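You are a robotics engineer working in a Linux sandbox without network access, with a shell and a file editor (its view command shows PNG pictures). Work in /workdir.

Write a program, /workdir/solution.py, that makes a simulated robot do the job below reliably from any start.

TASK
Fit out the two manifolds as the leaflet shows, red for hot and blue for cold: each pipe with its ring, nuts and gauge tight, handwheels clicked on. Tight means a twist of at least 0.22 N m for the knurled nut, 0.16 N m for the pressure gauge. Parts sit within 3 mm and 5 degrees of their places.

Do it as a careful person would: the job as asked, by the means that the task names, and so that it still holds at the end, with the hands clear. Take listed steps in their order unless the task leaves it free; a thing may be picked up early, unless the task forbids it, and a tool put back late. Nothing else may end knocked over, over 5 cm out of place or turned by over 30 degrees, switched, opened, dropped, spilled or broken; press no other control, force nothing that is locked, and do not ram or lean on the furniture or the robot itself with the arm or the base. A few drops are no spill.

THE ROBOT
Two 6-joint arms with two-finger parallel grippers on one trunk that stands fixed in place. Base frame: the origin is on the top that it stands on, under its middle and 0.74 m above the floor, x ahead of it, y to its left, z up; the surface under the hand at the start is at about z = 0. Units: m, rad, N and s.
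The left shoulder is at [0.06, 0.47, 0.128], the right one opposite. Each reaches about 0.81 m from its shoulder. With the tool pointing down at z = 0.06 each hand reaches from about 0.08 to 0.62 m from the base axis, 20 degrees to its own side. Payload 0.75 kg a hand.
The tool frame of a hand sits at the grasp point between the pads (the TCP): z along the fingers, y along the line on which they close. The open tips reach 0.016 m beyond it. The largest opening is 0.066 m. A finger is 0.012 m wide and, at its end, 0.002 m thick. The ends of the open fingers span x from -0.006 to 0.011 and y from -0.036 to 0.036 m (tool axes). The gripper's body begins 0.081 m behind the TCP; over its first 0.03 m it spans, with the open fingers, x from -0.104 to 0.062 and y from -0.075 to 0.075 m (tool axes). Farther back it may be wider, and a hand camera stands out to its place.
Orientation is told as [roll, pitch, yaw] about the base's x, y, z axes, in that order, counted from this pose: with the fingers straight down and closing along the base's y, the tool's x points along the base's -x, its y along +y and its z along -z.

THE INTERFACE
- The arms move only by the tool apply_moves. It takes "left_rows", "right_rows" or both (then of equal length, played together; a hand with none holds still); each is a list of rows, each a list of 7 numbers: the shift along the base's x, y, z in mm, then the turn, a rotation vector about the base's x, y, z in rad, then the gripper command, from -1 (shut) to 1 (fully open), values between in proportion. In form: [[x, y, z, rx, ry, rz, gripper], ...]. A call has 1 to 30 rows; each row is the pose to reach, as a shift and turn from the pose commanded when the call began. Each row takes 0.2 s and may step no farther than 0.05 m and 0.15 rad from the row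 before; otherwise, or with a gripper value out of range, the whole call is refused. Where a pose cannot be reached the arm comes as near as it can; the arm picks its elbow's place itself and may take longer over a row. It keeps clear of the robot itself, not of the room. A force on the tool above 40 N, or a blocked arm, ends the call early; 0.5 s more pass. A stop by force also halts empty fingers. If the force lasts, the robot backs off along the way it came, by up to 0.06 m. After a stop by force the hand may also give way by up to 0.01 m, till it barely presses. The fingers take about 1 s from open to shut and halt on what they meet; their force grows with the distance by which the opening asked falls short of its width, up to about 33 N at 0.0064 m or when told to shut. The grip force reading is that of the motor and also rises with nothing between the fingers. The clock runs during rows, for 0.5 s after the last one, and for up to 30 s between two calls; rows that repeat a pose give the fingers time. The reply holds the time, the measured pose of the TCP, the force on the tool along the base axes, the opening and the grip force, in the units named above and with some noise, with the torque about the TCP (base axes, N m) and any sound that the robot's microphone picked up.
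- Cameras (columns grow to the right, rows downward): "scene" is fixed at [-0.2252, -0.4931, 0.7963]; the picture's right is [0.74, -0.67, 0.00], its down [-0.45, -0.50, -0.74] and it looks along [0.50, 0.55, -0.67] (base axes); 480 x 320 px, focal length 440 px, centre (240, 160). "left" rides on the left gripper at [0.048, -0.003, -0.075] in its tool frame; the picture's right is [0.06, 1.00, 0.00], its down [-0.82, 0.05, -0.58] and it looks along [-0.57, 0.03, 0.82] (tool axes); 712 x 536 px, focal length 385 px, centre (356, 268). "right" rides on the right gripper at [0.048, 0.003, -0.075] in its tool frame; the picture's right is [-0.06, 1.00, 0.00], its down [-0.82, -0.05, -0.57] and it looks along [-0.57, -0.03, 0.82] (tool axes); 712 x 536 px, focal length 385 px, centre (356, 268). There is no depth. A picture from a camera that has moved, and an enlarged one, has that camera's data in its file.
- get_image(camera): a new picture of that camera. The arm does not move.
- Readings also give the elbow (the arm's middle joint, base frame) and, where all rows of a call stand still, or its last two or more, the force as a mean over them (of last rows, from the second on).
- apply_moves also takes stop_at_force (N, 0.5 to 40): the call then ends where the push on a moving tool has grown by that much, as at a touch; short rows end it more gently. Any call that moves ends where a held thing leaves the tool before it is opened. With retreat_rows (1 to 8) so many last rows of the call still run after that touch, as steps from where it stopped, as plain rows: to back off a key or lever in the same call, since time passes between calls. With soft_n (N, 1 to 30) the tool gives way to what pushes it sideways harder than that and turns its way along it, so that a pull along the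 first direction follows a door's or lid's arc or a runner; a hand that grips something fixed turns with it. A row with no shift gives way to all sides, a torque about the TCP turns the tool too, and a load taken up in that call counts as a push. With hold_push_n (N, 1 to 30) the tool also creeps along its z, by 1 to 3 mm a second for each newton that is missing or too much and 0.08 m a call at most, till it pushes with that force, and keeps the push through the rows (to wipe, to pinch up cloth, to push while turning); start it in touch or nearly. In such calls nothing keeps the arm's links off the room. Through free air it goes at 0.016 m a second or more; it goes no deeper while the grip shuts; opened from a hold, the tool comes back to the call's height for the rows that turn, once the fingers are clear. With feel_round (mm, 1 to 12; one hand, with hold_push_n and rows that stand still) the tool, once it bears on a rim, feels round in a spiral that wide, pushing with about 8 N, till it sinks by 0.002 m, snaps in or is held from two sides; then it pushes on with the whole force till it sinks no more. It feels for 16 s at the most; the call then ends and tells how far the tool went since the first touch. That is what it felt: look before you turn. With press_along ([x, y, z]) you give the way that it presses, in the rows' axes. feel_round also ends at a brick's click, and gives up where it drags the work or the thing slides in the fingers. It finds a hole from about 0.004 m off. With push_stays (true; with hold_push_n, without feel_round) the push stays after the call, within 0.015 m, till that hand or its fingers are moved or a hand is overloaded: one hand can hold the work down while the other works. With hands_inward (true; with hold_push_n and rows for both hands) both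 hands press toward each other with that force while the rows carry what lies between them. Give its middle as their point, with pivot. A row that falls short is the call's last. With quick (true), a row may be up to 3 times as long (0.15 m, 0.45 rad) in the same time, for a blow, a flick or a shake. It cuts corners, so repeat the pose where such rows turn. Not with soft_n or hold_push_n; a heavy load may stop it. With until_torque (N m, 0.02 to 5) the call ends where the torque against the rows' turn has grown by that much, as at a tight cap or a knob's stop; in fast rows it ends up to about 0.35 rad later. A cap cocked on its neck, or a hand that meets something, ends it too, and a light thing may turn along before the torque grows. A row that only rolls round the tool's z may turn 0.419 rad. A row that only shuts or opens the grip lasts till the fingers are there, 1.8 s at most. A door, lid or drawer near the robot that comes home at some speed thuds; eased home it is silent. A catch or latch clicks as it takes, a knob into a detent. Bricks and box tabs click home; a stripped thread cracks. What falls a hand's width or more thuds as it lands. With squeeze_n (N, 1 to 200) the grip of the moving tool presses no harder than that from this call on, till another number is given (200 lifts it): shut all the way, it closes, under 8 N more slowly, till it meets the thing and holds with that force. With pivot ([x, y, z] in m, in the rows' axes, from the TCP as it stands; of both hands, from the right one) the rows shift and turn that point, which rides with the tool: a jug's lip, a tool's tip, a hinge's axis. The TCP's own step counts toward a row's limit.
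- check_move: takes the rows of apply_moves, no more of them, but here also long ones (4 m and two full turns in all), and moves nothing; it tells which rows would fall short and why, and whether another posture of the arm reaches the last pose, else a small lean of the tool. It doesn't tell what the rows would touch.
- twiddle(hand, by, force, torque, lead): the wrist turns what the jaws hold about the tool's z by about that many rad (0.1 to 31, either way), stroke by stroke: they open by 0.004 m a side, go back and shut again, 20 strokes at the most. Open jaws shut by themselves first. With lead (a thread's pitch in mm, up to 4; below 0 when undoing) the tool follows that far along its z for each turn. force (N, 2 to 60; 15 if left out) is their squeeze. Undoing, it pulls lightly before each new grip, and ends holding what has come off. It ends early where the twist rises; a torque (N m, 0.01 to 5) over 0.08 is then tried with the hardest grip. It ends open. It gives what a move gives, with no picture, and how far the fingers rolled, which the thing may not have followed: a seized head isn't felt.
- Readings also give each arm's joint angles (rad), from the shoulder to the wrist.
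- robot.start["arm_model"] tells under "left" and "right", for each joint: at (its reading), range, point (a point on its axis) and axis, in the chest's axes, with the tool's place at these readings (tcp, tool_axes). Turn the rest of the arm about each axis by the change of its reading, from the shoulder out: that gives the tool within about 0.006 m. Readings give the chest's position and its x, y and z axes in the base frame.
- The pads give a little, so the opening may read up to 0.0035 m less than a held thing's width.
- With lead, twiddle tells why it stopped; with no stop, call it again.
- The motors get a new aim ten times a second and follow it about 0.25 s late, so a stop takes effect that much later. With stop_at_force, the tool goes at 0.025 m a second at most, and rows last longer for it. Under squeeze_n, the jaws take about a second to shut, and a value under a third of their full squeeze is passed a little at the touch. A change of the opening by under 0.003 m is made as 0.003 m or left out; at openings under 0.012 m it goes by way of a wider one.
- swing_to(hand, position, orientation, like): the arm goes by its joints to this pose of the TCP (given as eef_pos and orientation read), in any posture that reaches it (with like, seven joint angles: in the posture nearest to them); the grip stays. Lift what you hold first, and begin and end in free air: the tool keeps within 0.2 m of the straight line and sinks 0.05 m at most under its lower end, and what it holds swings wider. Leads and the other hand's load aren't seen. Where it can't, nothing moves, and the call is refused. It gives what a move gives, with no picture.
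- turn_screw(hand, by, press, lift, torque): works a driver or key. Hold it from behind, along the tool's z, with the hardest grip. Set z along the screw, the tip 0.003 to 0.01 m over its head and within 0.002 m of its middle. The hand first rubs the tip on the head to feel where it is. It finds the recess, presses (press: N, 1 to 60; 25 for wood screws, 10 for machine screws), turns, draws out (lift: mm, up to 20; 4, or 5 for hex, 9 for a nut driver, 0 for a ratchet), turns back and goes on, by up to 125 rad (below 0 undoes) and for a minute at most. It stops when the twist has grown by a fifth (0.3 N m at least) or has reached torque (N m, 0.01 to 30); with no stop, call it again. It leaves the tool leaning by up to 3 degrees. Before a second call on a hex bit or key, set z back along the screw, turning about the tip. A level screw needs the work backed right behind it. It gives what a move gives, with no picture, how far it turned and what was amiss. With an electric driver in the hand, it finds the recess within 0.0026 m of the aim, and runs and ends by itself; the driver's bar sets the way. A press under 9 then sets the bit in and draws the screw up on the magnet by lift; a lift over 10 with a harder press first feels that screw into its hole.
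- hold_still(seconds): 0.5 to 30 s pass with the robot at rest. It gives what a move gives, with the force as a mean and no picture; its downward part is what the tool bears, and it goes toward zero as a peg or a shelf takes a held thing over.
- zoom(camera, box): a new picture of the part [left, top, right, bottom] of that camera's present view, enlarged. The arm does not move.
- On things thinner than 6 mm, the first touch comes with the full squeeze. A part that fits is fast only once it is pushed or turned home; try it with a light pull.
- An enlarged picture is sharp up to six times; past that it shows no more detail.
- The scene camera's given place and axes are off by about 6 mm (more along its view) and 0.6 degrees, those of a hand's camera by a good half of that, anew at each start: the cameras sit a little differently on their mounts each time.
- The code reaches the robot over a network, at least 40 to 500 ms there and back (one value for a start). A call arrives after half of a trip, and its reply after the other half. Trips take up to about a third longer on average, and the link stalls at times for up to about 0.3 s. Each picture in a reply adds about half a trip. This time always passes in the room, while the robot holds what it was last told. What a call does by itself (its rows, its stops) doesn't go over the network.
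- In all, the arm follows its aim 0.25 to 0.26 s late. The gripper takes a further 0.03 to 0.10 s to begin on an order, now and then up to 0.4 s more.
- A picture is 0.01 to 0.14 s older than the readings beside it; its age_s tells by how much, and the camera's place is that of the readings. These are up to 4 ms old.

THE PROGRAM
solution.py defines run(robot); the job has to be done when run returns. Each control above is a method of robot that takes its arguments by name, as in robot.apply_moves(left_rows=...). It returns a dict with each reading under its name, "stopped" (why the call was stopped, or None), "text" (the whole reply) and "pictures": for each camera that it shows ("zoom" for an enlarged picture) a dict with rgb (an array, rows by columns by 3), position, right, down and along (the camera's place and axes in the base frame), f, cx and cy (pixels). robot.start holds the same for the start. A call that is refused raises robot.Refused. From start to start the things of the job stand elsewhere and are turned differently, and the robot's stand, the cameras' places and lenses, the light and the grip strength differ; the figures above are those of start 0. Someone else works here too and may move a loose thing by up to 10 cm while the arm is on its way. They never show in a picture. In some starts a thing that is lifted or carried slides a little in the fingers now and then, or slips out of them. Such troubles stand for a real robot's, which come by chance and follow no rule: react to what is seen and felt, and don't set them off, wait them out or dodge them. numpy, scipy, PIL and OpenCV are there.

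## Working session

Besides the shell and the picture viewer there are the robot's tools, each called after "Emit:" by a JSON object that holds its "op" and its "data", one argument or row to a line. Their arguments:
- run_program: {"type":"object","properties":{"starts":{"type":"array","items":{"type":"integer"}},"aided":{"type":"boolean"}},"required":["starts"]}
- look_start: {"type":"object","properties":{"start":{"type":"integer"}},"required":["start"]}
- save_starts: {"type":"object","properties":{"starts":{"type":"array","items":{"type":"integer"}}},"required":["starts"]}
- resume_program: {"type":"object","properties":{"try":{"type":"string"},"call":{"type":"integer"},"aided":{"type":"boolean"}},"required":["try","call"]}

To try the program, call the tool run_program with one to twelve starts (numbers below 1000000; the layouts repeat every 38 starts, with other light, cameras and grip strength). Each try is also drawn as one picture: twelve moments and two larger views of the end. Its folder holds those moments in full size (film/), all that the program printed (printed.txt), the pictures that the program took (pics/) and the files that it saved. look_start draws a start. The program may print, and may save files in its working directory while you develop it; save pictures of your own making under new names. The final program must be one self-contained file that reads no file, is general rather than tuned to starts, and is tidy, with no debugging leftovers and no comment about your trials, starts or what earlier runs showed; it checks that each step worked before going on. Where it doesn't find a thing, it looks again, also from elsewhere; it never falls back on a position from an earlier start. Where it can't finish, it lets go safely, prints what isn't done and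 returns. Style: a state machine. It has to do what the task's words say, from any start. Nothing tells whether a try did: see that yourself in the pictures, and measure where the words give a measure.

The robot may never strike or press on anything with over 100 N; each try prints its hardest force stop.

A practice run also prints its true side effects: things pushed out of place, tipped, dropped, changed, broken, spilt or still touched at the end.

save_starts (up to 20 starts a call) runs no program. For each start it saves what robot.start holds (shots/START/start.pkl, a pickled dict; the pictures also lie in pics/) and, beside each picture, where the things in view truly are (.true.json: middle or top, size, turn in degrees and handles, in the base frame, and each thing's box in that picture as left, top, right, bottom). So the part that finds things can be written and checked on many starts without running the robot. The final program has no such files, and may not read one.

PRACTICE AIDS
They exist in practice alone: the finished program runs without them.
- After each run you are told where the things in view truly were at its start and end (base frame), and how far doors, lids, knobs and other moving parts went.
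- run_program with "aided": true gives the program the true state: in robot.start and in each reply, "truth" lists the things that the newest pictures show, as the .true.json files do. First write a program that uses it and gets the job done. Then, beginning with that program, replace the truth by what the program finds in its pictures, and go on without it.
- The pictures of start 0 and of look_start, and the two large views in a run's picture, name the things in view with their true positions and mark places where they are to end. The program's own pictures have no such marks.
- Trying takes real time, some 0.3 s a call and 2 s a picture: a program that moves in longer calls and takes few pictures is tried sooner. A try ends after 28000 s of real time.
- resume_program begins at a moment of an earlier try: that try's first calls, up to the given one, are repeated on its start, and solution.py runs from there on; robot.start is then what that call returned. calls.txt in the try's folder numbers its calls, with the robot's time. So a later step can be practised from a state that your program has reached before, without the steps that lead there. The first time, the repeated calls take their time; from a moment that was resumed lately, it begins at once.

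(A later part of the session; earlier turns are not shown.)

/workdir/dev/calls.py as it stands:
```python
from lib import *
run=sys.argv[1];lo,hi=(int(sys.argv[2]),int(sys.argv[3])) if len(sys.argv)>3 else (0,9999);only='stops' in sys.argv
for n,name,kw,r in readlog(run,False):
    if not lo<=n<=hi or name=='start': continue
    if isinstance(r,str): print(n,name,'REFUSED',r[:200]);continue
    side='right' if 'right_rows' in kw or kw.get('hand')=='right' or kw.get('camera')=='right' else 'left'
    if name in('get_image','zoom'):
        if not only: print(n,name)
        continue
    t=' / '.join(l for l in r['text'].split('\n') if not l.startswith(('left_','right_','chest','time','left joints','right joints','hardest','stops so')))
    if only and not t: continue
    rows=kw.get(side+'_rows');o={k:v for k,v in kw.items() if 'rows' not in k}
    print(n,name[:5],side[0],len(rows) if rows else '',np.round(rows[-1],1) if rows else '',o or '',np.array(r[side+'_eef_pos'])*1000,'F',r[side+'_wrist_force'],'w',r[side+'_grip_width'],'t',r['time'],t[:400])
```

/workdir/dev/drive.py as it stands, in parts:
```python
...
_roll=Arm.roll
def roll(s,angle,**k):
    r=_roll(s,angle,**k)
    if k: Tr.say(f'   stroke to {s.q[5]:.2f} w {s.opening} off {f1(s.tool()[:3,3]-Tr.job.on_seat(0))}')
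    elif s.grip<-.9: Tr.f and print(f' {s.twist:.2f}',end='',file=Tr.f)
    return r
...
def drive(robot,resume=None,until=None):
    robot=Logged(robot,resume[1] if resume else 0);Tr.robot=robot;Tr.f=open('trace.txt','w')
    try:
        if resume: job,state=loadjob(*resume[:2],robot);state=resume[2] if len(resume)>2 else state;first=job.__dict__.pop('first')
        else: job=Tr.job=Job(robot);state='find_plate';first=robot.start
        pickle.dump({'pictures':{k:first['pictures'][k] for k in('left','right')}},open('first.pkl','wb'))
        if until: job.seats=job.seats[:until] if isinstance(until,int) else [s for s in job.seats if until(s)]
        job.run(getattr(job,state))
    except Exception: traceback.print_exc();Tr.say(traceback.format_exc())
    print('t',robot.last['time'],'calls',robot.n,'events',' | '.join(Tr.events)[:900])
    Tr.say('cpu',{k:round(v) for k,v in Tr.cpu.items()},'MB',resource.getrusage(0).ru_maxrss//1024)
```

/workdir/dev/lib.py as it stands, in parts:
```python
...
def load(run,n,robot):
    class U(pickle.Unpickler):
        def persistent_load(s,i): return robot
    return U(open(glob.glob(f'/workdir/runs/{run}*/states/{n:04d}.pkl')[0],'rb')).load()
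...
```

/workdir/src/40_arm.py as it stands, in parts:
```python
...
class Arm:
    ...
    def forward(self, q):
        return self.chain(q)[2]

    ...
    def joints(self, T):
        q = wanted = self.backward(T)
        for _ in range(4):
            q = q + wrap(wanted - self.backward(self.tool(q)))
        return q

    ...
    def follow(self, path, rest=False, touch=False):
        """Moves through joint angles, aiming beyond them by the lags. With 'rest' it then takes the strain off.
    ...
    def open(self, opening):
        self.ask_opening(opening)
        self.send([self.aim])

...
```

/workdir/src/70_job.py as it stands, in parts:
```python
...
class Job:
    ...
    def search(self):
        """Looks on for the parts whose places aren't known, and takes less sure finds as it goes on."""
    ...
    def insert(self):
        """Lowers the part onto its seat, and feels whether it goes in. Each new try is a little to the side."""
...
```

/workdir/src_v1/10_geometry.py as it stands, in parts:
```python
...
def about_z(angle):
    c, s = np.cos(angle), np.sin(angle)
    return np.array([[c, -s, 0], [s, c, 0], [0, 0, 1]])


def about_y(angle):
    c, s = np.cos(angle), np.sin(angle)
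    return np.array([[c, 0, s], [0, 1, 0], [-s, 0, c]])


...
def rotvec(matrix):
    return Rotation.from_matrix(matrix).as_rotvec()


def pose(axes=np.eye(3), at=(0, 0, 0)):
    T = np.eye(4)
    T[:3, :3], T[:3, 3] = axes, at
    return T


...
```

Emit:
{"op": "run_program", "data": {
  "starts": [23,27,36,34,29,33,25,5,11,20],
  "aided": true
}}

```text
start 23: the program ran to its end; ended at 375 s after 210 calls; force stops 0; side effects: man nut4 is still touched; picture: runs/024_start23/film.png
truly, at the start (base frame, m): pipe stub middle [0.265, 0.465, 0.044], turned -90.0 degrees; copper ring middle [0.191, 0.58, 0.005], turned -59.0 degrees; pipe stub middle [0.385, 0.465, 0.044], turned -90.0 degrees; copper ring middle [0.491, 0.344, 0.005], turned -150.0 degrees; pipe stub middle [0.445, 0.465, 0.044], turned -90.0 degrees; copper ring middle [0.348, 0.577, 0.005], turned 156.0 degrees; pipe stub middle [0.325, 0.465, 0.044], turned -90.0 degrees; copper ring middle [0.185, 0.533, 0.005], turned 80.0 degrees; knurled nut middle [0.43, -0.112, 0.013], turned 92.0 degrees; knurled nut middle [0.32, -0.062, 0.013], turned -153.0 degrees; knurled nut middle [0.183, 0.218, 0.013], turned -40.0 degrees; knurled nut middle [0.161, 0.054, 0.013], turned -134.0 degrees; valve handwheel middle [0.474, 0.104, 0.01], turned 96.0 degrees; valve handwheel middle [0.597, -0.043, 0.01], turned 167.0 degrees; pressure gauge middle [0.447, 0.017, 0.021], turned -9.0 degrees; subpanel cover middle [0.403, -0.31, 0.016], turned -180.0 degrees
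truly, at the end (base frame, m): pipe stub middle [0.362, 0.27, 0.1], turned -150.0 degrees; copper ring middle [0.362, 0.269, 0.085], turned 106.0 degrees; pipe stub middle [0.361, 0.205, 0.1], turned -160.0 degrees; pipe stub middle [0.269, 0.27, 0.1], turned 168.0 degrees; copper ring middle [0.362, 0.205, 0.085], turned -160.0 degrees; pipe stub middle [0.269, 0.205, 0.1], turned -134.0 degrees; copper ring middle [0.27, 0.27, 0.085], turned -43.0 degrees; knurled nut middle [0.43, -0.112, 0.013], turned 92.0 degrees; knurled nut middle [0.32, -0.062, 0.013], turned -153.0 degrees; knurled nut middle [0.183, 0.218, 0.013], turned -40.0 degrees; knurled nut middle [0.361, 0.205, 0.088], turned 3.0 degrees; valve handwheel middle [0.474, 0.104, 0.01], turned 96.0 degrees; valve handwheel middle [0.597, -0.043, 0.01], turned 167.0 degrees; pressure gauge middle [0.447, 0.017, 0.021], turned -9.0 degrees; leaflet middle [0.636, 0.264, 0.133], turned -86.0 degrees; subpanel cover middle [0.403, -0.31, 0.016], turned -180.0 degrees
Traceback (most recent call last):
  File "/workdir/dev/drive.py", line 112, in drive
    job.run(getattr(job,state))
    ~~~~~~~^^^^^^^^^^^^^^^^^^^^
  File "/workdir/src/70_job.py", line 23, in run
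    state = state()
  File "/workdir/dev/drive.py", line 62, in w
    try: nxt=fn(s)
             ~~^^^
  File "/workdir/src/70_job.py", line 356, in screw
    stopped = arm.roll(min(before + span, self.STROKE), pace, until_torque=0.12)['stopped']
              ~~~~~~~~^^^^^^^^^^^^^^^^^^^^^^^^^^^^^^^^^^^^^^^^^^^^^^^^^^^^^^^^^^
TypeError: roll() takes 2 positional arguments but 3 were given
t 374.8 calls 210 events 29:search>search

start 27: the program ran to its end; ended at 448 s after 249 calls; force stops 0; side effects: man nut1 is still touched; picture: runs/024_start27/film.png
truly, at the start (base frame, m): pipe stub middle [0.265, 0.465, 0.044], turned -90.0 degrees; copper ring middle [0.138, 0.319, 0.005], turned -165.0 degrees; pipe stub middle [0.385, 0.465, 0.044], turned -90.0 degrees; copper ring middle [0.321, 0.42, 0.005], turned -176.0 degrees; pipe stub middle [0.445, 0.465, 0.044], turned -90.0 degrees; pipe stub middle [0.325, 0.465, 0.044], turned -90.0 degrees; copper ring middle [0.461, 0.364, 0.005], turned -76.0 degrees; knurled nut middle [0.3, -0.006, 0.013], turned 123.0 degrees; knurled nut middle [0.499, 0.158, 0.013], turned -28.0 degrees; knurled nut middle [0.481, 0.091, 0.013], turned 3.0 degrees; knurled nut middle [0.577, -0.072, 0.013], turned 49.0 degrees; valve handwheel middle [0.387, -0.047, 0.01], turned -64.0 degrees; valve handwheel middle [0.437, -0.135, 0.01], turned -40.0 degrees; pressure gauge middle [0.221, 0.104, 0.031], turned 97.0 degrees; subpanel cover middle [0.403, -0.31, 0.016], turned -180.0 degrees; cable entry middle [0.225, -0.26, 0.017], turned -90.0 degrees
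truly, at the end (base frame, m): pipe stub middle [0.361, 0.205, 0.1], turned -120.0 degrees; copper ring middle [0.361, 0.206, 0.085], turned -120.0 degrees; pipe stub middle [0.361, 0.271, 0.1], turned -151.0 degrees; pipe stub middle [0.269, 0.27, 0.1], turned -178.0 degrees; pipe stub middle [0.269, 0.205, 0.1], turned -132.0 degrees; copper ring middle [0.361, 0.271, 0.085], turned -91.0 degrees; knurled nut middle [0.361, 0.205, 0.088], turned -147.0 degrees; knurled nut middle [0.499, 0.158, 0.013], turned -28.0 degrees; knurled nut middle [0.481, 0.091, 0.013], turned 3.0 degrees; knurled nut middle [0.577, -0.072, 0.013], turned 49.0 degrees; valve handwheel middle [0.387, -0.047, 0.01], turned -64.0 degrees; valve handwheel middle [0.437, -0.135, 0.01], turned -40.0 degrees; pressure gauge middle [0.221, 0.104, 0.031], turned 97.0 degrees; leaflet middle [0.654, 0.23, 0.133], turned -90.0 degrees; subpanel cover middle [0.403, -0.31, 0.016], turned -180.0 degrees; cable entry middle [0.225, -0.26, 0.017], turned -90.0 degrees
Traceback (most recent call last):
  File "/workdir/dev/drive.py", line 112, in drive
    job.run(getattr(job,state))
    ~~~~~~~^^^^^^^^^^^^^^^^^^^^
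  File "/workdir/src/70_job.py", line 23, in run
    state = state()
  File "/workdir/dev/drive.py", line 62, in w
    try: nxt=fn(s)
             ~~^^^
  File "/workdir/src/70_job.py", line 356, in screw
    stopped = arm.roll(min(before + span, self.STROKE), pace, until_torque=0.12)['stopped']
              ~~~~~~~~^^^^^^^^^^^^^^^^^^^^^^^^^^^^^^^^^^^^^^^^^^^^^^^^^^^^^^^^^^
TypeError: roll() takes 2 positional arguments but 3 were given
t 447.3 calls 249 events 44:insert:the part did not go in | 55:insert:the part did not go in | 106:insert:the part did not go in | 202:choose>skip | 216:insert:the part did not go in | 228:insert:the part did not go in

start 36: the program ran to its end; ended at 5013 s after 2908 calls; force stops 5, the hardest at 52 N; side effects: man nut4 is still touched; picture: runs/024_start36/film.png
truly, at the start (base frame, m): pipe stub middle [0.265, 0.315, 0.044], turned -90.0 degrees; pipe stub middle [0.385, 0.315, 0.044], turned -90.0 degrees; copper ring middle [0.458, 0.03, 0.005], turned -65.0 degrees; pipe stub middle [0.445, 0.315, 0.044], turned -90.0 degrees; copper ring middle [0.176, 0.166, 0.005], turned 98.0 degrees; pipe stub middle [0.325, 0.315, 0.044], turned -90.0 degrees; copper ring middle [0.507, 0.14, 0.005], turned -146.0 degrees; knurled nut middle [0.051, -0.093, 0.013], turned 80.0 degrees; knurled nut middle [0.476, -0.025, 0.013], turned -156.0 degrees; knurled nut middle [0.314, -0.163, 0.013], turned -8.0 degrees; knurled nut middle [0.192, -0.244, 0.013], turned -72.0 degrees; valve handwheel middle [0.384, -0.23, 0.01], turned 20.0 degrees; valve handwheel middle [0.397, -0.145, 0.01], turned 54.0 degrees; pressure gauge middle [0.292, -0.136, 0.031], turned -153.0 degrees; leaflet middle [0.654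, 0.08, 0.133], turned -90.0 degrees; cable entry middle [0.225, -0.34, 0.017], turned -90.0 degrees
truly, at the end (base frame, m): pipe stub middle [0.361, 0.055, 0.1], turned -119.0 degrees; copper ring middle [0.36, 0.055, 0.085], turned -29.0 degrees; pipe stub middle [0.361, 0.121, 0.1], turned -121.0 degrees; pipe stub middle [0.269, 0.12, 0.1], turned -120.0 degrees; copper ring middle [0.36, 0.121, 0.085], turned -31.0 degrees; pipe stub middle [0.269, 0.055, 0.1], turned -119.0 degrees; knurled nut middle [0.051, -0.093, 0.013], turned 80.0 degrees; knurled nut middle [0.302, 0.061, 0.025], turned 97.0 degrees; knurled nut middle [0.314, -0.163, 0.013], turned -8.0 degrees; knurled nut middle [0.361, 0.055, 0.088], turned -75.0 degrees; valve handwheel middle [0.384, -0.23, 0.01], turned 20.0 degrees; valve handwheel middle [0.397, -0.145, 0.01], turned 54.0 degrees; pressure gauge middle [0.292, -0.136, 0.031], turned -153.0 degrees; leaflet middle [0.654, 0.08, 0.133], turned -90.0 degrees; subpanel cover middle [0.403, -0.46, 0.016], turned -180.0 degrees; cable entry middle [0.225, -0.34, 0.017], turned -90.0 degrees
Traceback (most recent call last):
  File "/workdir/dev/drive.py", line 112, in drive
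    job.run(getattr(job,state))
    ~~~~~~~^^^^^^^^^^^^^^^^^^^^
  File "/workdir/src/70_job.py", line 23, in run
    state = state()
  File "/workdir/dev/drive.py", line 62, in w
    try: nxt=fn(s)
             ~~^^^
  File "/workdir/src/70_job.py", line 356, in screw
    stopped = arm.roll(min(before + span, self.STROKE), pace, until_torque=0.12)['stopped']
              ~~~~~~~~^^^^^^^^^^^^^^^^^^^^^^^^^^^^^^^^^^^^^^^^^^^^^^^^^^^^^^^^^^
TypeError: roll() takes 2 positional arguments but 3 were given
t 5012.8 calls 2908 events 28:search>search | 33:search>search | 37:search>search | 181:grasp:something is in the way | 200:insert:the part did not go in | 221:insert:the part did not go in | 230:insert:stopped in row 3 (left hand): the force on the tool passed i | 237:insert:stopped in row 5 (left hand): the force on the tool passed i | 245:insert:the arm fell short | 256:insert:the part did not go in | 270:release:stopped in row 1 (left hand): the force on the tool passed i | 273:check:stopped in row 4 (left hand): the force on the tool passed i | 2847:check>search | 2851:search>search | 2855:search>search | 2859:search>search | 2887:aim:the pipe does not show

start 34: the program ran to its end; ended at 417 s after 229 calls; force stops 0; side effects: man nut3 is still touched; picture: runs/024_start34/film.png
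truly, at the start (base frame, m): pipe stub middle [0.265, 0.415, 0.044], turned -90.0 degrees; copper ring middle [0.558, 0.441, 0.005], turned -105.0 degrees; pipe stub middle [0.385, 0.415, 0.044], turned -90.0 degrees; copper ring middle [0.459, 0.257, 0.005], turned 151.0 degrees; pipe stub middle [0.445, 0.415, 0.044], turned -90.0 degrees; copper ring middle [0.184, 0.469, 0.005], turned 8.0 degrees; pipe stub middle [0.325, 0.415, 0.044], turned -90.0 degrees; copper ring middle [0.508, 0.557, 0.005], turned 82.0 degrees; knurled nut middle [0.464, 0.145, 0.013], turned 78.0 degrees; knurled nut middle [0.161, -0.127, 0.013], turned -43.0 degrees; knurled nut middle [0.124, 0.101, 0.013], turned -93.0 degrees; knurled nut middle [0.502, -0.187, 0.013], turned -17.0 degrees; valve handwheel middle [0.376, -0.042, 0.01], turned -115.0 degrees; valve handwheel middle [0.297, -0.158, 0.01], turned -149.0 degrees; pressure gauge middle [0.519, 0.244, 0.019], turned 180.0 degrees; subpanel cover middle [0.403, -0.36, 0.016], turned -180.0 degrees
truly, at the end (base frame, m): pipe stub middle [0.361, 0.156, 0.1], turned -120.0 degrees; copper ring middle [0.361, 0.219, 0.085], turned -165.0 degrees; pipe stub middle [0.361, 0.22, 0.1], turned -135.0 degrees; pipe stub middle [0.269, 0.155, 0.1], turned -134.0 degrees; copper ring middle [0.184, 0.469, 0.005], turned 8.0 degrees; pipe stub middle [0.269, 0.22, 0.1], turned -135.0 degrees; copper ring middle [0.36, 0.156, 0.085], turned 128.0 degrees; knurled nut middle [0.464, 0.145, 0.013], turned 78.0 degrees; knurled nut middle [0.161, -0.127, 0.013], turned -43.0 degrees; knurled nut middle [0.361, 0.155, 0.088], turned 27.0 degrees; knurled nut middle [0.502, -0.187, 0.013], turned -17.0 degrees; valve handwheel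 middle [0.376, -0.042, 0.01], turned -115.0 degrees; valve handwheel middle [0.297, -0.158, 0.01], turned -149.0 degrees; pressure gauge middle [0.519, 0.244, 0.019], turned 180.0 degrees; leaflet middle [0.654, 0.18, 0.133], turned -90.0 degrees; subpanel cover middle [0.403, -0.36, 0.016], turned -180.0 degrees
Traceback (most recent call last):
  File "/workdir/dev/drive.py", line 112, in drive
    job.run(getattr(job,state))
    ~~~~~~~^^^^^^^^^^^^^^^^^^^^
  File "/workdir/src/70_job.py", line 23, in run
    state = state()
  File "/workdir/dev/drive.py", line 62, in w
    try: nxt=fn(s)
             ~~^^^
  File "/workdir/src/70_job.py", line 356, in screw
    stopped = arm.roll(min(before + span, self.STROKE), pace, until_torque=0.12)['stopped']
              ~~~~~~~~^^^^^^^^^^^^^^^^^^^^^^^^^^^^^^^^^^^^^^^^^^^^^^^^^^^^^^^^^^
TypeError: roll() takes 2 positional arguments but 3 were given
t 416.8 calls 229 events 148:approach:the arm fell short | 154:grasp:something is in the way | 160:grasp:something is in the way | 163:approach:the arm fell short | 169:grasp:something is in the way | 171:approach:the arm fell short | 177:grasp:something is in the way | 183:grasp:something is in the way | 189:grasp:something is in the way | 195:grasp:something is in the way | 198:approach:the arm fell short | 200:choose>skip

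start 29: the program ran to its end; ended at 354 s after 222 calls; force stops 0; side effects: man nut2 is still touched; picture: runs/024_start29/film.png
truly, at the start (base frame, m): pipe stub middle [0.265, 0.365, 0.044], turned -90.0 degrees; copper ring middle [0.488, 0.293, 0.005], turned 49.0 degrees; pipe stub middle [0.385, 0.365, 0.044], turned -90.0 degrees; copper ring middle [0.132, 0.257, 0.005], turned -29.0 degrees; pipe stub middle [0.445, 0.365, 0.044], turned -90.0 degrees; copper ring middle [0.188, 0.475, 0.005], turned -142.0 degrees; pipe stub middle [0.325, 0.365, 0.044], turned -90.0 degrees; copper ring middle [0.433, 0.517, 0.005], turned -2.0 degrees; knurled nut middle [0.382, -0.053, 0.013], turned 88.0 degrees; knurled nut middle [0.149, 0.128, 0.013], turned 151.0 degrees; knurled nut middle [0.486, 0.064, 0.013], turned -75.0 degrees; knurled nut middle [0.233, -0.067, 0.013], turned -147.0 degrees; valve handwheel middle [0.386, -0.169, 0.01], turned -40.0 degrees; valve handwheel middle [0.251, -0.194, 0.01], turned -164.0 degrees; pressure gauge middle [0.465, -0.025, 0.019], turned -40.0 degrees; subpanel cover middle [0.403, -0.41, 0.016], turned -180.0 degrees
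truly, at the end (base frame, m): pipe stub middle [0.361, 0.105, 0.1], turned -119.0 degrees; copper ring middle [0.269, 0.169, 0.085], turned 63.0 degrees; pipe stub middle [0.361, 0.17, 0.1], turned -135.0 degrees; copper ring middle [0.361, 0.105, 0.085], turned 120.0 degrees; pipe stub middle [0.269, 0.104, 0.1], turned -135.0 degrees; copper ring middle [0.269, 0.105, 0.085], turned 130.0 degrees; pipe stub middle [0.269, 0.17, 0.1], turned -135.0 degrees; copper ring middle [0.361, 0.17, 0.085], turned -92.0 degrees; knurled nut middle [0.382, -0.053, 0.013], turned 88.0 degrees; knurled nut middle [0.361, 0.105, 0.088], turned -58.0 degrees; knurled nut middle [0.486, 0.064, 0.013], turned -75.0 degrees; knurled nut middle [0.233, -0.067, 0.013], turned -147.0 degrees; valve handwheel middle [0.386, -0.169, 0.01], turned -40.0 degrees; valve handwheel middle [0.251, -0.194, 0.01], turned -164.0 degrees; pressure gauge middle [0.465, -0.025, 0.019], turned -40.0 degrees; leaflet middle [0.65, 0.171, 0.133], turned -90.0 degrees
Traceback (most recent call last):
  File "/workdir/dev/drive.py", line 112, in drive
    job.run(getattr(job,state))
    ~~~~~~~^^^^^^^^^^^^^^^^^^^^
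  File "/workdir/src/70_job.py", line 23, in run
    state = state()
  File "/workdir/dev/drive.py", line 62, in w
    try: nxt=fn(s)
             ~~^^^
  File "/workdir/src/70_job.py", line 356, in screw
    stopped = arm.roll(min(before + span, self.STROKE), pace, until_torque=0.12)['stopped']
              ~~~~~~~~^^^^^^^^^^^^^^^^^^^^^^^^^^^^^^^^^^^^^^^^^^^^^^^^^^^^^^^^^^
TypeError: roll() takes 2 positional arguments but 3 were given
t 354.3 calls 222 events 101:insert:the part did not go in

start 33: the program ran to its end; ended at 410 s after 213 calls; force stops 0; side effects: man nut3 is still touched; picture: runs/024_start33/film.png
truly, at the start (base frame, m): pipe stub middle [0.265, 0.365, 0.044], turned -90.0 degrees; copper ring middle [0.487, 0.255, 0.005], turned 0.0 degrees; pipe stub middle [0.385, 0.365, 0.044], turned -90.0 degrees; copper ring middle [0.16, 0.319, 0.005], turned -73.0 degrees; pipe stub middle [0.445, 0.365, 0.044], turned -90.0 degrees; copper ring middle [0.28, 0.425, 0.005], turned 137.0 degrees; pipe stub middle [0.325, 0.365, 0.044], turned -90.0 degrees; copper ring middle [0.548, 0.449, 0.005], turned -70.0 degrees; knurled nut middle [0.068, 0.055, 0.013], turned 15.0 degrees; knurled nut middle [0.378, -0.167, 0.013], turned -175.0 degrees; knurled nut middle [0.175, -0.089, 0.013], turned -13.0 degrees; knurled nut middle [0.487, 0.028, 0.013], turned 135.0 degrees; valve handwheel middle [0.481, 0.193, 0.01], turned 52.0 degrees; valve handwheel middle [0.359, -0.096, 0.01], turned -178.0 degrees; pressure gauge middle [0.496, -0.176, 0.019], turned -153.0 degrees; subpanel cover middle [0.403, -0.41, 0.016], turned -180.0 degrees
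truly, at the end (base frame, m): pipe stub middle [0.361, 0.105, 0.1], turned -100.0 degrees; copper ring middle [0.27, 0.17, 0.085], turned 15.0 degrees; pipe stub middle [0.361, 0.17, 0.1], turned -135.0 degrees; copper ring middle [0.361, 0.169, 0.085], turned -29.0 degrees; pipe stub middle [0.269, 0.105, 0.1], turned -136.0 degrees; pipe stub middle [0.269, 0.17, 0.1], turned -135.0 degrees; copper ring middle [0.361, 0.106, 0.085], turned -12.0 degrees; knurled nut middle [0.068, 0.055, 0.013], turned 15.0 degrees; knurled nut middle [0.378, -0.167, 0.013], turned -175.0 degrees; knurled nut middle [0.361, 0.105, 0.088], turned 124.0 degrees; knurled nut middle [0.487, 0.028, 0.013], turned 135.0 degrees; valve handwheel middle [0.481, 0.193, 0.01], turned 52.0 degrees; valve handwheel middle [0.359, -0.096, 0.01], turned -178.0 degrees; pressure gauge middle [0.496, -0.176, 0.019], turned -153.0 degrees; leaflet middle [0.64, 0.134, 0.133], turned -90.0 degrees; subpanel cover middle [0.403, -0.41, 0.016], turned -180.0 degrees
Traceback (most recent call last):
  File "/workdir/dev/drive.py", line 112, in drive
    job.run(getattr(job,state))
    ~~~~~~~^^^^^^^^^^^^^^^^^^^^
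  File "/workdir/src/70_job.py", line 23, in run
    state = state()
  File "/workdir/dev/drive.py", line 62, in w
    try: nxt=fn(s)
             ~~^^^
  File "/workdir/src/70_job.py", line 356, in screw
    stopped = arm.roll(min(before + span, self.STROKE), pace, until_torque=0.12)['stopped']
              ~~~~~~~~^^^^^^^^^^^^^^^^^^^^^^^^^^^^^^^^^^^^^^^^^^^^^^^^^^^^^^^^^^
TypeError: roll() takes 2 positional arguments but 3 were given
t 410.0 calls 213 events 29:search>search

start 25: the program ran to its end; ended at 528 s after 267 calls; force stops 0; side effects: man nut1 is still touched; picture: runs/024_start25/film.png
truly, at the start (base frame, m): pipe stub middle [0.265, 0.465, 0.044], turned -90.0 degrees; copper ring middle [0.384, 0.614, 0.005], turned -175.0 degrees; pipe stub middle [0.385, 0.465, 0.044], turned -90.0 degrees; copper ring middle [0.475, 0.256, 0.005], turned -178.0 degrees; pipe stub middle [0.445, 0.465, 0.044], turned -90.0 degrees; copper ring middle [0.483, 0.391, 0.005], turned 26.0 degrees; pipe stub middle [0.325, 0.465, 0.044], turned -90.0 degrees; copper ring middle [0.191, 0.419, 0.005], turned -45.0 degrees; knurled nut middle [0.251, 0.001, 0.013], turned -162.0 degrees; knurled nut middle [0.365, -0.067, 0.013], turned -174.0 degrees; knurled nut middle [0.141, 0.242, 0.013], turned 81.0 degrees; knurled nut middle [0.392, -0.138, 0.013], turned 36.0 degrees; valve handwheel middle [0.342, 0.021, 0.01], turned 161.0 degrees; valve handwheel middle [0.584, 0.024, 0.01], turned -89.0 degrees; pressure gauge middle [0.198, 0.078, 0.019], turned -91.0 degrees; subpanel cover middle [0.403, -0.31, 0.016], turned -180.0 degrees
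truly, at the end (base frame, m): pipe stub middle [0.361, 0.269, 0.1], turned -149.0 degrees; copper ring middle [0.362, 0.205, 0.085], turned -119.0 degrees; pipe stub middle [0.362, 0.205, 0.1], turned -134.0 degrees; copper ring middle [0.362, 0.269, 0.085], turned -178.0 degrees; pipe stub middle [0.269, 0.27, 0.1], turned 150.0 degrees; copper ring middle [0.269, 0.204, 0.085], turned 175.0 degrees; pipe stub middle [0.269, 0.205, 0.1], turned -129.0 degrees; copper ring middle [0.269, 0.271, 0.085], turned -120.0 degrees; knurled nut middle [0.361, 0.205, 0.088], turned -73.0 degrees; knurled nut middle [0.365, -0.067, 0.013], turned -174.0 degrees; knurled nut middle [0.141, 0.242, 0.013], turned 81.0 degrees; knurled nut middle [0.392, -0.138, 0.013], turned 36.0 degrees; valve handwheel middle [0.342, 0.021, 0.01], turned 161.0 degrees; valve handwheel middle [0.584, 0.024, 0.01], turned -89.0 degrees; pressure gauge middle [0.198, 0.078, 0.019], turned -91.0 degrees; leaflet middle [0.64, 0.315, 0.133], turned -87.0 degrees
Traceback (most recent call last):
  File "/workdir/dev/drive.py", line 112, in drive
    job.run(getattr(job,state))
    ~~~~~~~^^^^^^^^^^^^^^^^^^^^
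  File "/workdir/src/70_job.py", line 23, in run
    state = state()
  File "/workdir/dev/drive.py", line 62, in w
    try: nxt=fn(s)
             ~~^^^
  File "/workdir/src/70_job.py", line 356, in screw
    stopped = arm.roll(min(before + span, self.STROKE), pace, until_torque=0.12)['stopped']
              ~~~~~~~~^^^^^^^^^^^^^^^^^^^^^^^^^^^^^^^^^^^^^^^^^^^^^^^^^^^^^^^^^^
TypeError: roll() takes 2 positional arguments but 3 were given
t 528.2 calls 267 events 110:grasp:the fingers missed | 114:approach>search | 179:grasp:something is in the way | 185:grasp:something is in the way | 188:approach:the arm fell short | 191:approach:the arm fell short | 197:grasp:something is in the way | 200:approach:the arm fell short | 206:grasp:something is in the way | 208:approach:the arm fell short | 214:grasp:something is in the way | 220:grasp:something is in the way

start 5: the program ran to its end; ended at 328 s after 179 calls; force stops 0; side effects: man nut4 is still touched; picture: runs/024_start5/film.png
truly, at the start (base frame, m): pipe stub middle [0.265, 0.465, 0.044], turned -90.0 degrees; copper ring middle [0.612, 0.457, 0.005], turned 78.0 degrees; pipe stub middle [0.385, 0.465, 0.044], turned -90.0 degrees; copper ring middle [0.477, 0.343, 0.005], turned -64.0 degrees; pipe stub middle [0.445, 0.465, 0.044], turned -90.0 degrees; copper ring middle [0.309, 0.591, 0.005], turned 80.0 degrees; pipe stub middle [0.325, 0.465, 0.044], turned -90.0 degrees; copper ring middle [0.348, 0.637, 0.005], turned -135.0 degrees; knurled nut middle [0.288, 0.033, 0.013], turned -104.0 degrees; knurled nut middle [0.095, -0.035, 0.013], turned -66.0 degrees; knurled nut middle [0.577, -0.082, 0.013], turned 0.0 degrees; knurled nut middle [0.142, 0.17, 0.013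], turned 178.0 degrees; valve handwheel middle [0.065, 0.102, 0.01], turned -104.0 degrees; valve handwheel middle [0.287, -0.08, 0.01], turned -30.0 degrees; pressure gauge middle [0.433, -0.127, 0.019], turned 7.0 degrees; subpanel cover middle [0.403, -0.31, 0.016], turned -180.0 degrees
truly, at the end (base frame, m): pipe stub middle [0.361, 0.27, 0.1], turned -149.0 degrees; copper ring middle [0.269, 0.269, 0.085], turned 94.0 degrees; pipe stub middle [0.361, 0.205, 0.1], turned -137.0 degrees; pipe stub middle [0.269, 0.205, 0.1], turned -135.0 degrees; copper ring middle [0.361, 0.204, 0.085], turned 96.0 degrees; pipe stub middle [0.269, 0.27, 0.1], turned -150.0 degrees; copper ring middle [0.361, 0.27, 0.085], turned 135.0 degrees; knurled nut middle [0.288, 0.033, 0.013], turned -104.0 degrees; knurled nut middle [0.095, -0.035, 0.013], turned -66.0 degrees; knurled nut middle [0.577, -0.082, 0.013], turned 0.0 degrees; knurled nut middle [0.361, 0.205, 0.088], turned -32.0 degrees; valve handwheel middle [0.065, 0.102, 0.01], turned -104.0 degrees; valve handwheel middle [0.287, -0.08, 0.01], turned -30.0 degrees; pressure gauge middle [0.433, -0.127, 0.019], turned 7.0 degrees; leaflet middle [0.647, 0.199, 0.133], turned -91.0 degrees; subpanel cover middle [0.403, -0.31, 0.016], turned -180.0 degrees
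Traceback (most recent call last):
  File "/workdir/dev/drive.py", line 112, in drive
    job.run(getattr(job,state))
    ~~~~~~~^^^^^^^^^^^^^^^^^^^^
  File "/workdir/src/70_job.py", line 23, in run
    state = state()
  File "/workdir/dev/drive.py", line 62, in w
    try: nxt=fn(s)
             ~~^^^
  File "/workdir/src/70_job.py", line 356, in screw
    stopped = arm.roll(min(before + span, self.STROKE), pace, until_torque=0.12)['stopped']
              ~~~~~~~~^^^^^^^^^^^^^^^^^^^^^^^^^^^^^^^^^^^^^^^^^^^^^^^^^^^^^^^^^^
TypeError: roll() takes 2 positional arguments but 3 were given
t 327.6 calls 179 events

start 11: the program ran to its end; ended at 489 s after 287 calls; force stops 0; side effects: man nut2 is still touched; picture: runs/024_start11/film.png
truly, at the start (base frame, m): pipe stub middle [0.265, 0.415, 0.044], turned -90.0 degrees; copper ring middle [0.136, 0.366, 0.005], turned 9.0 degrees; pipe stub middle [0.385, 0.415, 0.044], turned -90.0 degrees; copper ring middle [0.441, 0.513, 0.005], turned -140.0 degrees; pipe stub middle [0.445, 0.415, 0.044], turned -90.0 degrees; copper ring middle [0.149, 0.307, 0.005], turned 40.0 degrees; pipe stub middle [0.325, 0.415, 0.044], turned -90.0 degrees; copper ring middle [0.509, 0.469, 0.005], turned -28.0 degrees; knurled nut middle [0.479, 0.233, 0.013], turned -101.0 degrees; knurled nut middle [0.228, -0.089, 0.013], turned 24.0 degrees; knurled nut middle [0.402, -0.071, 0.013], turned 86.0 degrees; knurled nut middle [0.39, -0.194, 0.013], turned -142.0 degrees; valve handwheel middle [0.131, 0.137, 0.01], turned -162.0 degrees; valve handwheel middle [0.468, 0.138, 0.01], turned 156.0 degrees; pressure gauge middle [0.469, 0.003, 0.019], turned 87.0 degrees; subpanel cover middle [0.403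, -0.36, 0.016], turned -180.0 degrees
truly, at the end (base frame, m): pipe stub middle [0.361, 0.155, 0.1], turned -122.0 degrees; copper ring middle [0.36, 0.155, 0.085], turned -125.0 degrees; pipe stub middle [0.269, 0.155, 0.1], turned -134.0 degrees; pipe stub middle [0.269, 0.22, 0.1], turned -133.0 degrees; copper ring middle [0.269, 0.155, 0.085], turned 136.0 degrees; knurled nut middle [0.479, 0.233, 0.013], turned -101.0 degrees; knurled nut middle [0.361, 0.155, 0.088], turned 155.0 degrees; knurled nut middle [0.402, -0.071, 0.013], turned 86.0 degrees; knurled nut middle [0.39, -0.194, 0.013], turned -142.0 degrees; valve handwheel middle [0.131, 0.137, 0.01], turned -162.0 degrees; valve handwheel middle [0.468, 0.138, 0.01], turned 156.0 degrees; pressure gauge middle [0.469, 0.003, 0.019], turned 87.0 degrees; leaflet middle [0.644, 0.246, 0.133], turned -91.0 degrees; subpanel cover middle [0.403, -0.36, 0.016], turned -180.0 degrees; cable entry middle [0.225, -0.24, 0.017], turned -90.0 degrees; breaker schedule card middle [0.622, -0.305, 0.059], turned -90.0 degrees
Traceback (most recent call last):
  File "/workdir/dev/drive.py", line 112, in drive
    job.run(getattr(job,state))
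    ~~~~~~~^^^^^^^^^^^^^^^^^^^^
  File "/workdir/src/70_job.py", line 23, in run
    state = state()
  File "/workdir/dev/drive.py", line 62, in w
    try: nxt=fn(s)
             ~~^^^
  File "/workdir/src/70_job.py", line 356, in screw
    stopped = arm.roll(min(before + span, self.STROKE), pace, until_torque=0.12)['stopped']
              ~~~~~~~~^^^^^^^^^^^^^^^^^^^^^^^^^^^^^^^^^^^^^^^^^^^^^^^^^^^^^^^^^^
TypeError: roll() takes 2 positional arguments but 3 were given
t 488.9 calls 287 events 163:insert:the part did not go in | 180:approach:the arm fell short | 186:grasp:something is in the way | 188:approach:the arm fell short | 194:grasp:something is in the way | 200:grasp:something is in the way | 203:approach:the arm fell short | 209:grasp:something is in the way | 211:approach:the arm fell short | 217:grasp:something is in the way | 223:grasp:something is in the way | 226:approach:the arm fell short | 232:grasp:something is in the way

start 20: the program ran to its end; ended at 402 s after 205 calls; force stops 0; side effects: man nut1 is still touched; picture: runs/024_start20/film.png
truly, at the start (base frame, m): pipe stub middle [0.265, 0.365, 0.044], turned -90.0 degrees; copper ring middle [0.513, 0.138, 0.005], turned -16.0 degrees; pipe stub middle [0.385, 0.365, 0.044], turned -90.0 degrees; copper ring middle [0.174, 0.287, 0.005], turned 70.0 degrees; pipe stub middle [0.445, 0.365, 0.044], turned -90.0 degrees; copper ring middle [0.479, 0.444, 0.005], turned -31.0 degrees; pipe stub middle [0.325, 0.365, 0.044], turned -90.0 degrees; copper ring middle [0.503, 0.266, 0.005], turned 10.0 degrees; knurled nut middle [0.335, -0.072, 0.013], turned 111.0 degrees; knurled nut middle [0.408, -0.089, 0.013], turned -65.0 degrees; knurled nut middle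 [0.168, -0.201, 0.013], turned -155.0 degrees; knurled nut middle [0.08, 0.048, 0.013], turned 9.0 degrees; valve handwheel middle [0.198, -0.071, 0.01], turned 11.0 degrees; valve handwheel middle [0.585, -0.144, 0.01], turned -118.0 degrees; pressure gauge middle [0.509, -0.067, 0.019], turned 16.0 degrees; cable entry middle [0.225, -0.36, 0.017], turned -90.0 degrees
truly, at the end (base frame, m): pipe stub middle [0.361, 0.17, 0.1], turned -138.0 degrees; copper ring middle [0.27, 0.171, 0.085], turned -76.0 degrees; pipe stub middle [0.361, 0.106, 0.1], turned -119.0 degrees; pipe stub middle [0.269, 0.17, 0.1], turned -136.0 degrees; copper ring middle [0.361, 0.171, 0.085], turned 179.0 degrees; pipe stub middle [0.269, 0.105, 0.1], turned -136.0 degrees; knurled nut middle [0.361, 0.105, 0.088], turned -117.0 degrees; knurled nut middle [0.408, -0.089, 0.013], turned -65.0 degrees; knurled nut middle [0.168, -0.201, 0.013], turned -155.0 degrees; knurled nut middle [0.08, 0.048, 0.013], turned 9.0 degrees; valve handwheel middle [0.198, -0.071, 0.01], turned 11.0 degrees; valve handwheel middle [0.585, -0.144, 0.01], turned -118.0 degrees; pressure gauge middle [0.509, -0.067, 0.019], turned 16.0 degrees; leaflet middle [0.654, 0.13, 0.133], turned -90.0 degrees; subpanel cover middle [0.403, -0.41, 0.016], turned -180.0 degrees; cable entry middle [0.225, -0.36, 0.017], turned -90.0 degrees
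Traceback (most recent call last):
  File "/workdir/dev/drive.py", line 112, in drive
    job.run(getattr(job,state))
    ~~~~~~~^^^^^^^^^^^^^^^^^^^^
  File "/workdir/src/70_job.py", line 23, in run
    state = state()
  File "/workdir/dev/drive.py", line 62, in w
    try: nxt=fn(s)
             ~~^^^
  File "/workdir/src/70_job.py", line 356, in screw
    stopped = arm.roll(min(before + span, self.STROKE), pace, until_torque=0.12)['stopped']
              ~~~~~~~~^^^^^^^^^^^^^^^^^^^^^^^^^^^^^^^^^^^^^^^^^^^^^^^^^^^^^^^^^^
TypeError: roll() takes 2 positional arguments but 3 were given
t 401.8 calls 205 events 29:search>search | 33:search>search | 37:search>search
```

```bash
cd /workdir
sed -i 's/def roll(s,angle,\*\*k):/def roll(s,angle,*a,**k):/; s/r=_roll(s,angle,\*\*k)/r=_roll(s,angle,*a,**k)/; s/except Exception: traceback.print_exc();Tr.say/except Exception as e: print("CRASH",repr(e)[:200]);Tr.say/' dev/drive.py
awk '$1>=143 && $1<=165 {p=1} $1>165 && $1<3000 {p=0} p' runs/024_start34/trace.txt | head -40; cd dev; python calls.py 024_start34 146 162 | cut -c1-420
```

```text
143 t271 RELEASE l 
145 t274 CHECK l 
   examine 147 ring s 0.60 moved [-0.7 -0.5 -0.4] T-me [-0.3 0.5 0.9] tilt 0
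147 t277 DONE l 
147 t277 CHOOSE l ring on the cold manifold
   left [188.5 468.4 4.5] tilt 0.20 q [0.1 -0.3 2.7 -0.0 0.9 -0.2] crowd 1.6
147 t277 APPROACH l 
   !! HALT 148 the arm fell short
150 t286 CHOOSE l ring on the cold manifold
   left [188.5 468.4 4.5] tilt 0.20 q [0.1 -0.3 2.7 -0.0 0.9 -0.2] crowd 1.6
150 t286 APPROACH l 
   examine 152 ring s 0.95 moved [0.4 -0.3 -1.0] T-me [1.0 -0.2 1.5] tilt 0
152 t289 GRASP l 
   !! HALT 154 something is in the way
156 t295 CHOOSE l ring on the cold manifold
   left [188.9 468.1 3.5] tilt 0.60 q [0.4 0.0 2.5 -0.2 1.2 -0.2] crowd 1.7
156 t295 APPROACH l 
   examine 158 ring s 0.96 moved [-2.1 -0.9 0.1] T-me [3.1 0.7 1.4] tilt 0
158 t298 GRASP l 
   !! HALT 160 something is in the way
162 t304 CHOOSE l ring on the cold manifold
   left [186.8 467.2 3.6] tilt 0.20 q [0.1 -0.3 2.7 -0.1 0.9 -0.2] crowd 1.6
162 t304 APPROACH l 
   !! HALT 163 the arm fell short
165 t310 CHOOSE l ring on the cold manifold
   left [186.8 467.2 3.6] tilt 0.20 q [0.1 -0.3 2.7 -0.1 0.9 -0.2] crowd 1.6
165 t310 APPROACH l 
   examine 167 ring s 0.91 moved [2.2 1.3 -0.2] T-me [0.9 -0.6 1.6] tilt 0
146 apply l 13 [-8.4 16.3 66.3 -0.  -0.  -0.   1. ]  [264.7 172.1 168.2] F [1.3, -1.1, 2.5] w 0.066 t 277.2 
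147 get_image
148 apply l 23 [ -71.1  299.1 -108.3    0.1    0.2    1.3    0.1]  [192.9 469.5 103.7] F [0.0, -1.0, 7.7] w 0.0369 t 283.1 left hand out of reach, approached as far as the arm can: row 18 (row 18: the arm would meet the robot's body; short by 0.008 m and 0.0 rad)
149 apply l 1 [0.  0.  0.  0.  0.  0.  0.1]  [192.2 469.5 102.2] F [-0.1, -1.3, 7.0] w 0.0369 t 284.1 
150 apply l 6 [-1.5  0.7 47.7  0.  -0.  -0.   0.1]  [188.9 470.1 144.3] F [2.4, 1.7, -4.5] w 0.0369 t 286.1 
151 apply l 10 [  4.   -0.2 -84.2  -0.   -0.   -0.    0.1]  [193.4 470.6  63.7] F [-5.2, 1.2, 3.8] w 0.0369 t 289.3 
152 get_image
153 apply l 5 [ -5.4  -0.9 -47.6   0.    0.    0.    0.1]  [192.5 470.7  56.9] F [1.6, -1.6, 8.4] w 0.0369 t 290.6 left hand out of reach, approached as far as the arm can: row 1 (row 1: the arm would meet the robot's body; short by 0.004 m and 0.0 rad)
154 apply l 3 [-0.  -0.  -0.   0.  -0.  -0.   0.1]  [193.3 470.8  58.3] F [0.9, 1.3, 8.0] w 0.0369 t 292.0 
155 apply l 1 [ 6.6  2.  43.8 -0.  -0.  -0.   0.1]  [194.3 472.   93.5] F [0.3, -1.6, -8.9] w 0.0369 t 292.9 
156 apply l 5 [ 1.  -0.6 48.  -0.   0.  -0.   0.1]  [197.2 472.2 145.1] F [-2.6, 1.1, -6.2] w 0.0369 t 294.6 
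157 apply l 12 [  5.5  10.5 -84.6  -0.2   0.4   0.5   0.1]  [204.5 482.2  63.4] F [-2.0, -2.1, 1.0] w 0.0369 t 298.4 
158 get_image
159 apply l 5 [-14.8 -11.  -45.6  -0.    0.    0.    0.1]  [199.2 478.7  46.6] F [1.9, 2.3, 7.2] w 0.0369 t 299.9 left hand out of reach, approached as far as the arm can: row 2 (row 2: the arm would meet the robot's body; short by 0.006 m and 0.0 rad)
160 apply l 2 [-0.   0.  -0.   0.  -0.   0.   0.1]  [198.  477.7  47.3] F [1.5, 1.8, 4.2] w 0.0369 t 301.0 
161 apply l 1 [ 9.4  7.6 30.6  0.  -0.   0.   0.1]  [201.6 482.   71.7] F [-1.2, -2.1, -9.5] w 0.0369 t 301.9 
162 apply l 5 [ 3.2  3.6 48.   0.   0.  -0.   0.1]  [208.2 487.5 121.9] F [0.7, -0.6, -5.2] w 0.0369 t 303.7 
```

```bash
cd /workdir; cat > solution.py <<'EOF'
import sys;sys.path.insert(0,'/workdir/dev')
from lib import *
import re
def run(robot):
    a=Arm(robot,'left');out=[]
    a.follow([a.joints(pose(DOWN,(.3,.47,.25)))])
    o=a.forward(a.aim);f=open('out.txt','w')
    for grip in (.1,):
      for head in (0,-.9):
        for tl in (-.2,0,.3,.6,.9):
            for roll in (0,1.57,2.9,-1.57):
                line=[]
                for z in (.012,.03,.06,.1,.16):
                    rs=np.arange(.21,.07,-.005)[:29];H=about_z(head)
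                    Ts=[pose(H@about_y(tl)@about_z(-roll)@DOWN,a.shoulder*(1,1,0)+H@(r,0,z)) for r in rs]
                    rows=[[*((T[:3,3]-o[:3,3])/MM).tolist(),*rotvec(T[:3,:3]@o[:3,:3].T).tolist(),grip] for T in Ts]
                    try: t=robot.check_move(left_rows=rows)['text']
                    except robot.Refused as e: t='REF '+str(e)
                    print(head,tl,roll,z,t.replace('\n',' / ')[:700],file=f,flush=True)
                    out.append((head,tl,roll,z,t))
    pickle.dump(out,open('out.pkl','wb'))
EOF
```

```text
(no output)
```

Emit:
{"op": "run_program", "data": {
  "starts": [0]
}}

```text
start 0: the program ran to its end; ended at 52 s after 201 calls; force stops 0; side effects: none; picture: runs/025_start0/film.png
truly, at the start (base frame, m): pipe stub middle [0.265, 0.315, 0.044], turned -90.0 degrees; copper ring middle [0.214, 0.367, 0.005], turned -176.0 degrees; pipe stub middle [0.385, 0.315, 0.044], turned -90.0 degrees; copper ring middle [0.262, 0.271, 0.005], turned -174.0 degrees; pipe stub middle [0.445, 0.315, 0.044], turned -90.0 degrees; copper ring middle [0.099, 0.284, 0.005], turned 104.0 degrees; pipe stub middle [0.325, 0.315, 0.044], turned -90.0 degrees; copper ring middle [0.499, 0.126, 0.005], turned -166.0 degrees; knurled nut middle [0.114, -0.122, 0.013], turned -5.0 degrees; knurled nut middle [0.409, -0.127, 0.013], turned -133.0 degrees; knurled nut middle [0.167, -0.053, 0.013], turned -20.0 degrees; knurled nut middle [0.494, -0.293, 0.013], turned 101.0 degrees; valve handwheel middle [0.143, 0.104, 0.01], turned 97.0 degrees; valve handwheel middle [0.451, 0.021, 0.01], turned -101.0 degrees; pressure gauge middle [0.312, -0.114, 0.019], turned 99.0 degrees; subpanel cover middle [0.403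, -0.46, 0.016], turned -180.0 degrees
truly, at the end (base frame, m): pipe stub middle [0.265, 0.315, 0.044], turned -90.0 degrees; copper ring middle [0.214, 0.367, 0.005], turned -176.0 degrees; pipe stub middle [0.385, 0.315, 0.044], turned -90.0 degrees; copper ring middle [0.262, 0.271, 0.005], turned -174.0 degrees; pipe stub middle [0.445, 0.315, 0.044], turned -90.0 degrees; copper ring middle [0.099, 0.284, 0.005], turned 104.0 degrees; pipe stub middle [0.325, 0.315, 0.044], turned -90.0 degrees; copper ring middle [0.499, 0.126, 0.005], turned -166.0 degrees; knurled nut middle [0.114, -0.122, 0.013], turned -5.0 degrees; knurled nut middle [0.409, -0.127, 0.013], turned -133.0 degrees; knurled nut middle [0.167, -0.053, 0.013], turned -20.0 degrees; knurled nut middle [0.494, -0.293, 0.013], turned 101.0 degrees; valve handwheel middle [0.143, 0.104, 0.01], turned 97.0 degrees; valve handwheel middle [0.451, 0.021, 0.01], turned -101.0 degrees; pressure gauge middle [0.312, -0.114, 0.019], turned 99.0 degrees; subpanel cover middle [0.403, -0.46, 0.016], turned -180.0 degrees
```

```bash
cd /workdir; sed -n '7p;8p;30p' runs/025_start0/out.txt | cut -c1-900; python - <<'EOF'
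import pickle,re
out=pickle.load(open('/workdir/runs/025_start0/out.pkl','rb'))
rows={}
for h,tl,roll,z,t in out:
    m=re.search(r'rows? (\d+)',t)
    why=re.search(r"body|range|limit|far",t)
    rows.setdefault((h,tl),{}).setdefault(roll,[]).append((f"{210-5*(int(m.group(1))-1)}{why.group(0)[0] if why else '?'}" if m and 'short' in t else '--').rjust(4))
for k,v in rows.items(): print(k,' | '.join(' '.join(x) for x in v.values()))
EOF
```

```text
0 -0.2 1.57 0.03 left hand would fall short: row 5, 6, 7, 8, 9, 10, 11, 12, 13, 14, 15, 16, 17, 18, 19, 20, 21, 22, 23, 24, 25, 26, 27, 28 (row 5: the arm would meet the robot's body; short by 0.005 m and 0.0 rad; no clear posture reaches the last pose from here)
0 -0.2 1.57 0.06 left hand would fall short: row 9, 10, 11, 12, 13, 14, 15, 16, 17, 18, 19, 20, 21, 22, 23, 24, 25, 26, 27, 28 (row 9: the arm would meet the robot's body; short by 0.006 m and 0.0 rad; no clear posture reaches the last pose from here)
0 0 1.57 0.16 every row is in reach
(0, -0.2) 180b 140b 130b 110b   -- | 195b 190b 170b 140b   -- | 205b 185b 150b 125b   -- | 195b 190b 170b 140b   --
(0, 0) 160b 135b 120b 115b   -- | 180b 165b 160b 140b   -- | 160b 140b 130b 120b   -- | 180b 165b 160b 140b   --
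(0, 0.3) 115b 115b 120b 115b   -- | 150b 150b 145b 100b   -- | 125b 125b 125b 120b   -- | 150b 150b 145b 100b   --
(0, 0.6) 110b 115b 125b 115b   -- | 140b 145b 145b  95b   -- | 115b 120b 125b 115b   -- | 140b 140b 140b  95b   --
(0, 0.9) 100b 120b 125b  85b   -- | 135b 140b 140b 100b   -- | 110b 120b 125b 110b   -- | 135b 140b 140b  95b   --
(-0.9, -0.2) 190b 145b 130b 115b   -- | 200b 185b 175b 145b   -- | 210? 210? 210? 210? 210? | 205b 185b 175b 145b   --
(-0.9, 0) 165b 135b 125b 120b   -- | 180b 170b 165b 145b   -- | 210? 210? 210? 210? 210? | 185b 170b 165b 145b   --
(-0.9, 0.3) 120b 120b 125b 110b   -- | 155b 155b 155b 100b   -- | 210? 210? 210? 210? 210? | 155b 155b 155b 100b   --
(-0.9, 0.6) 110b 120b 125b 110b   -- | 145b 150b 150b  95b   -- | 210? 210? 210? 210? 210? | 145b 150b 150b 100b   --
(-0.9, 0.9) 105b 120b 125b 100b   -- | 145b 145b 145b 105b   -- | 210? 210? 210? 210? 210? | 145b 145b 145b 105b   --
```

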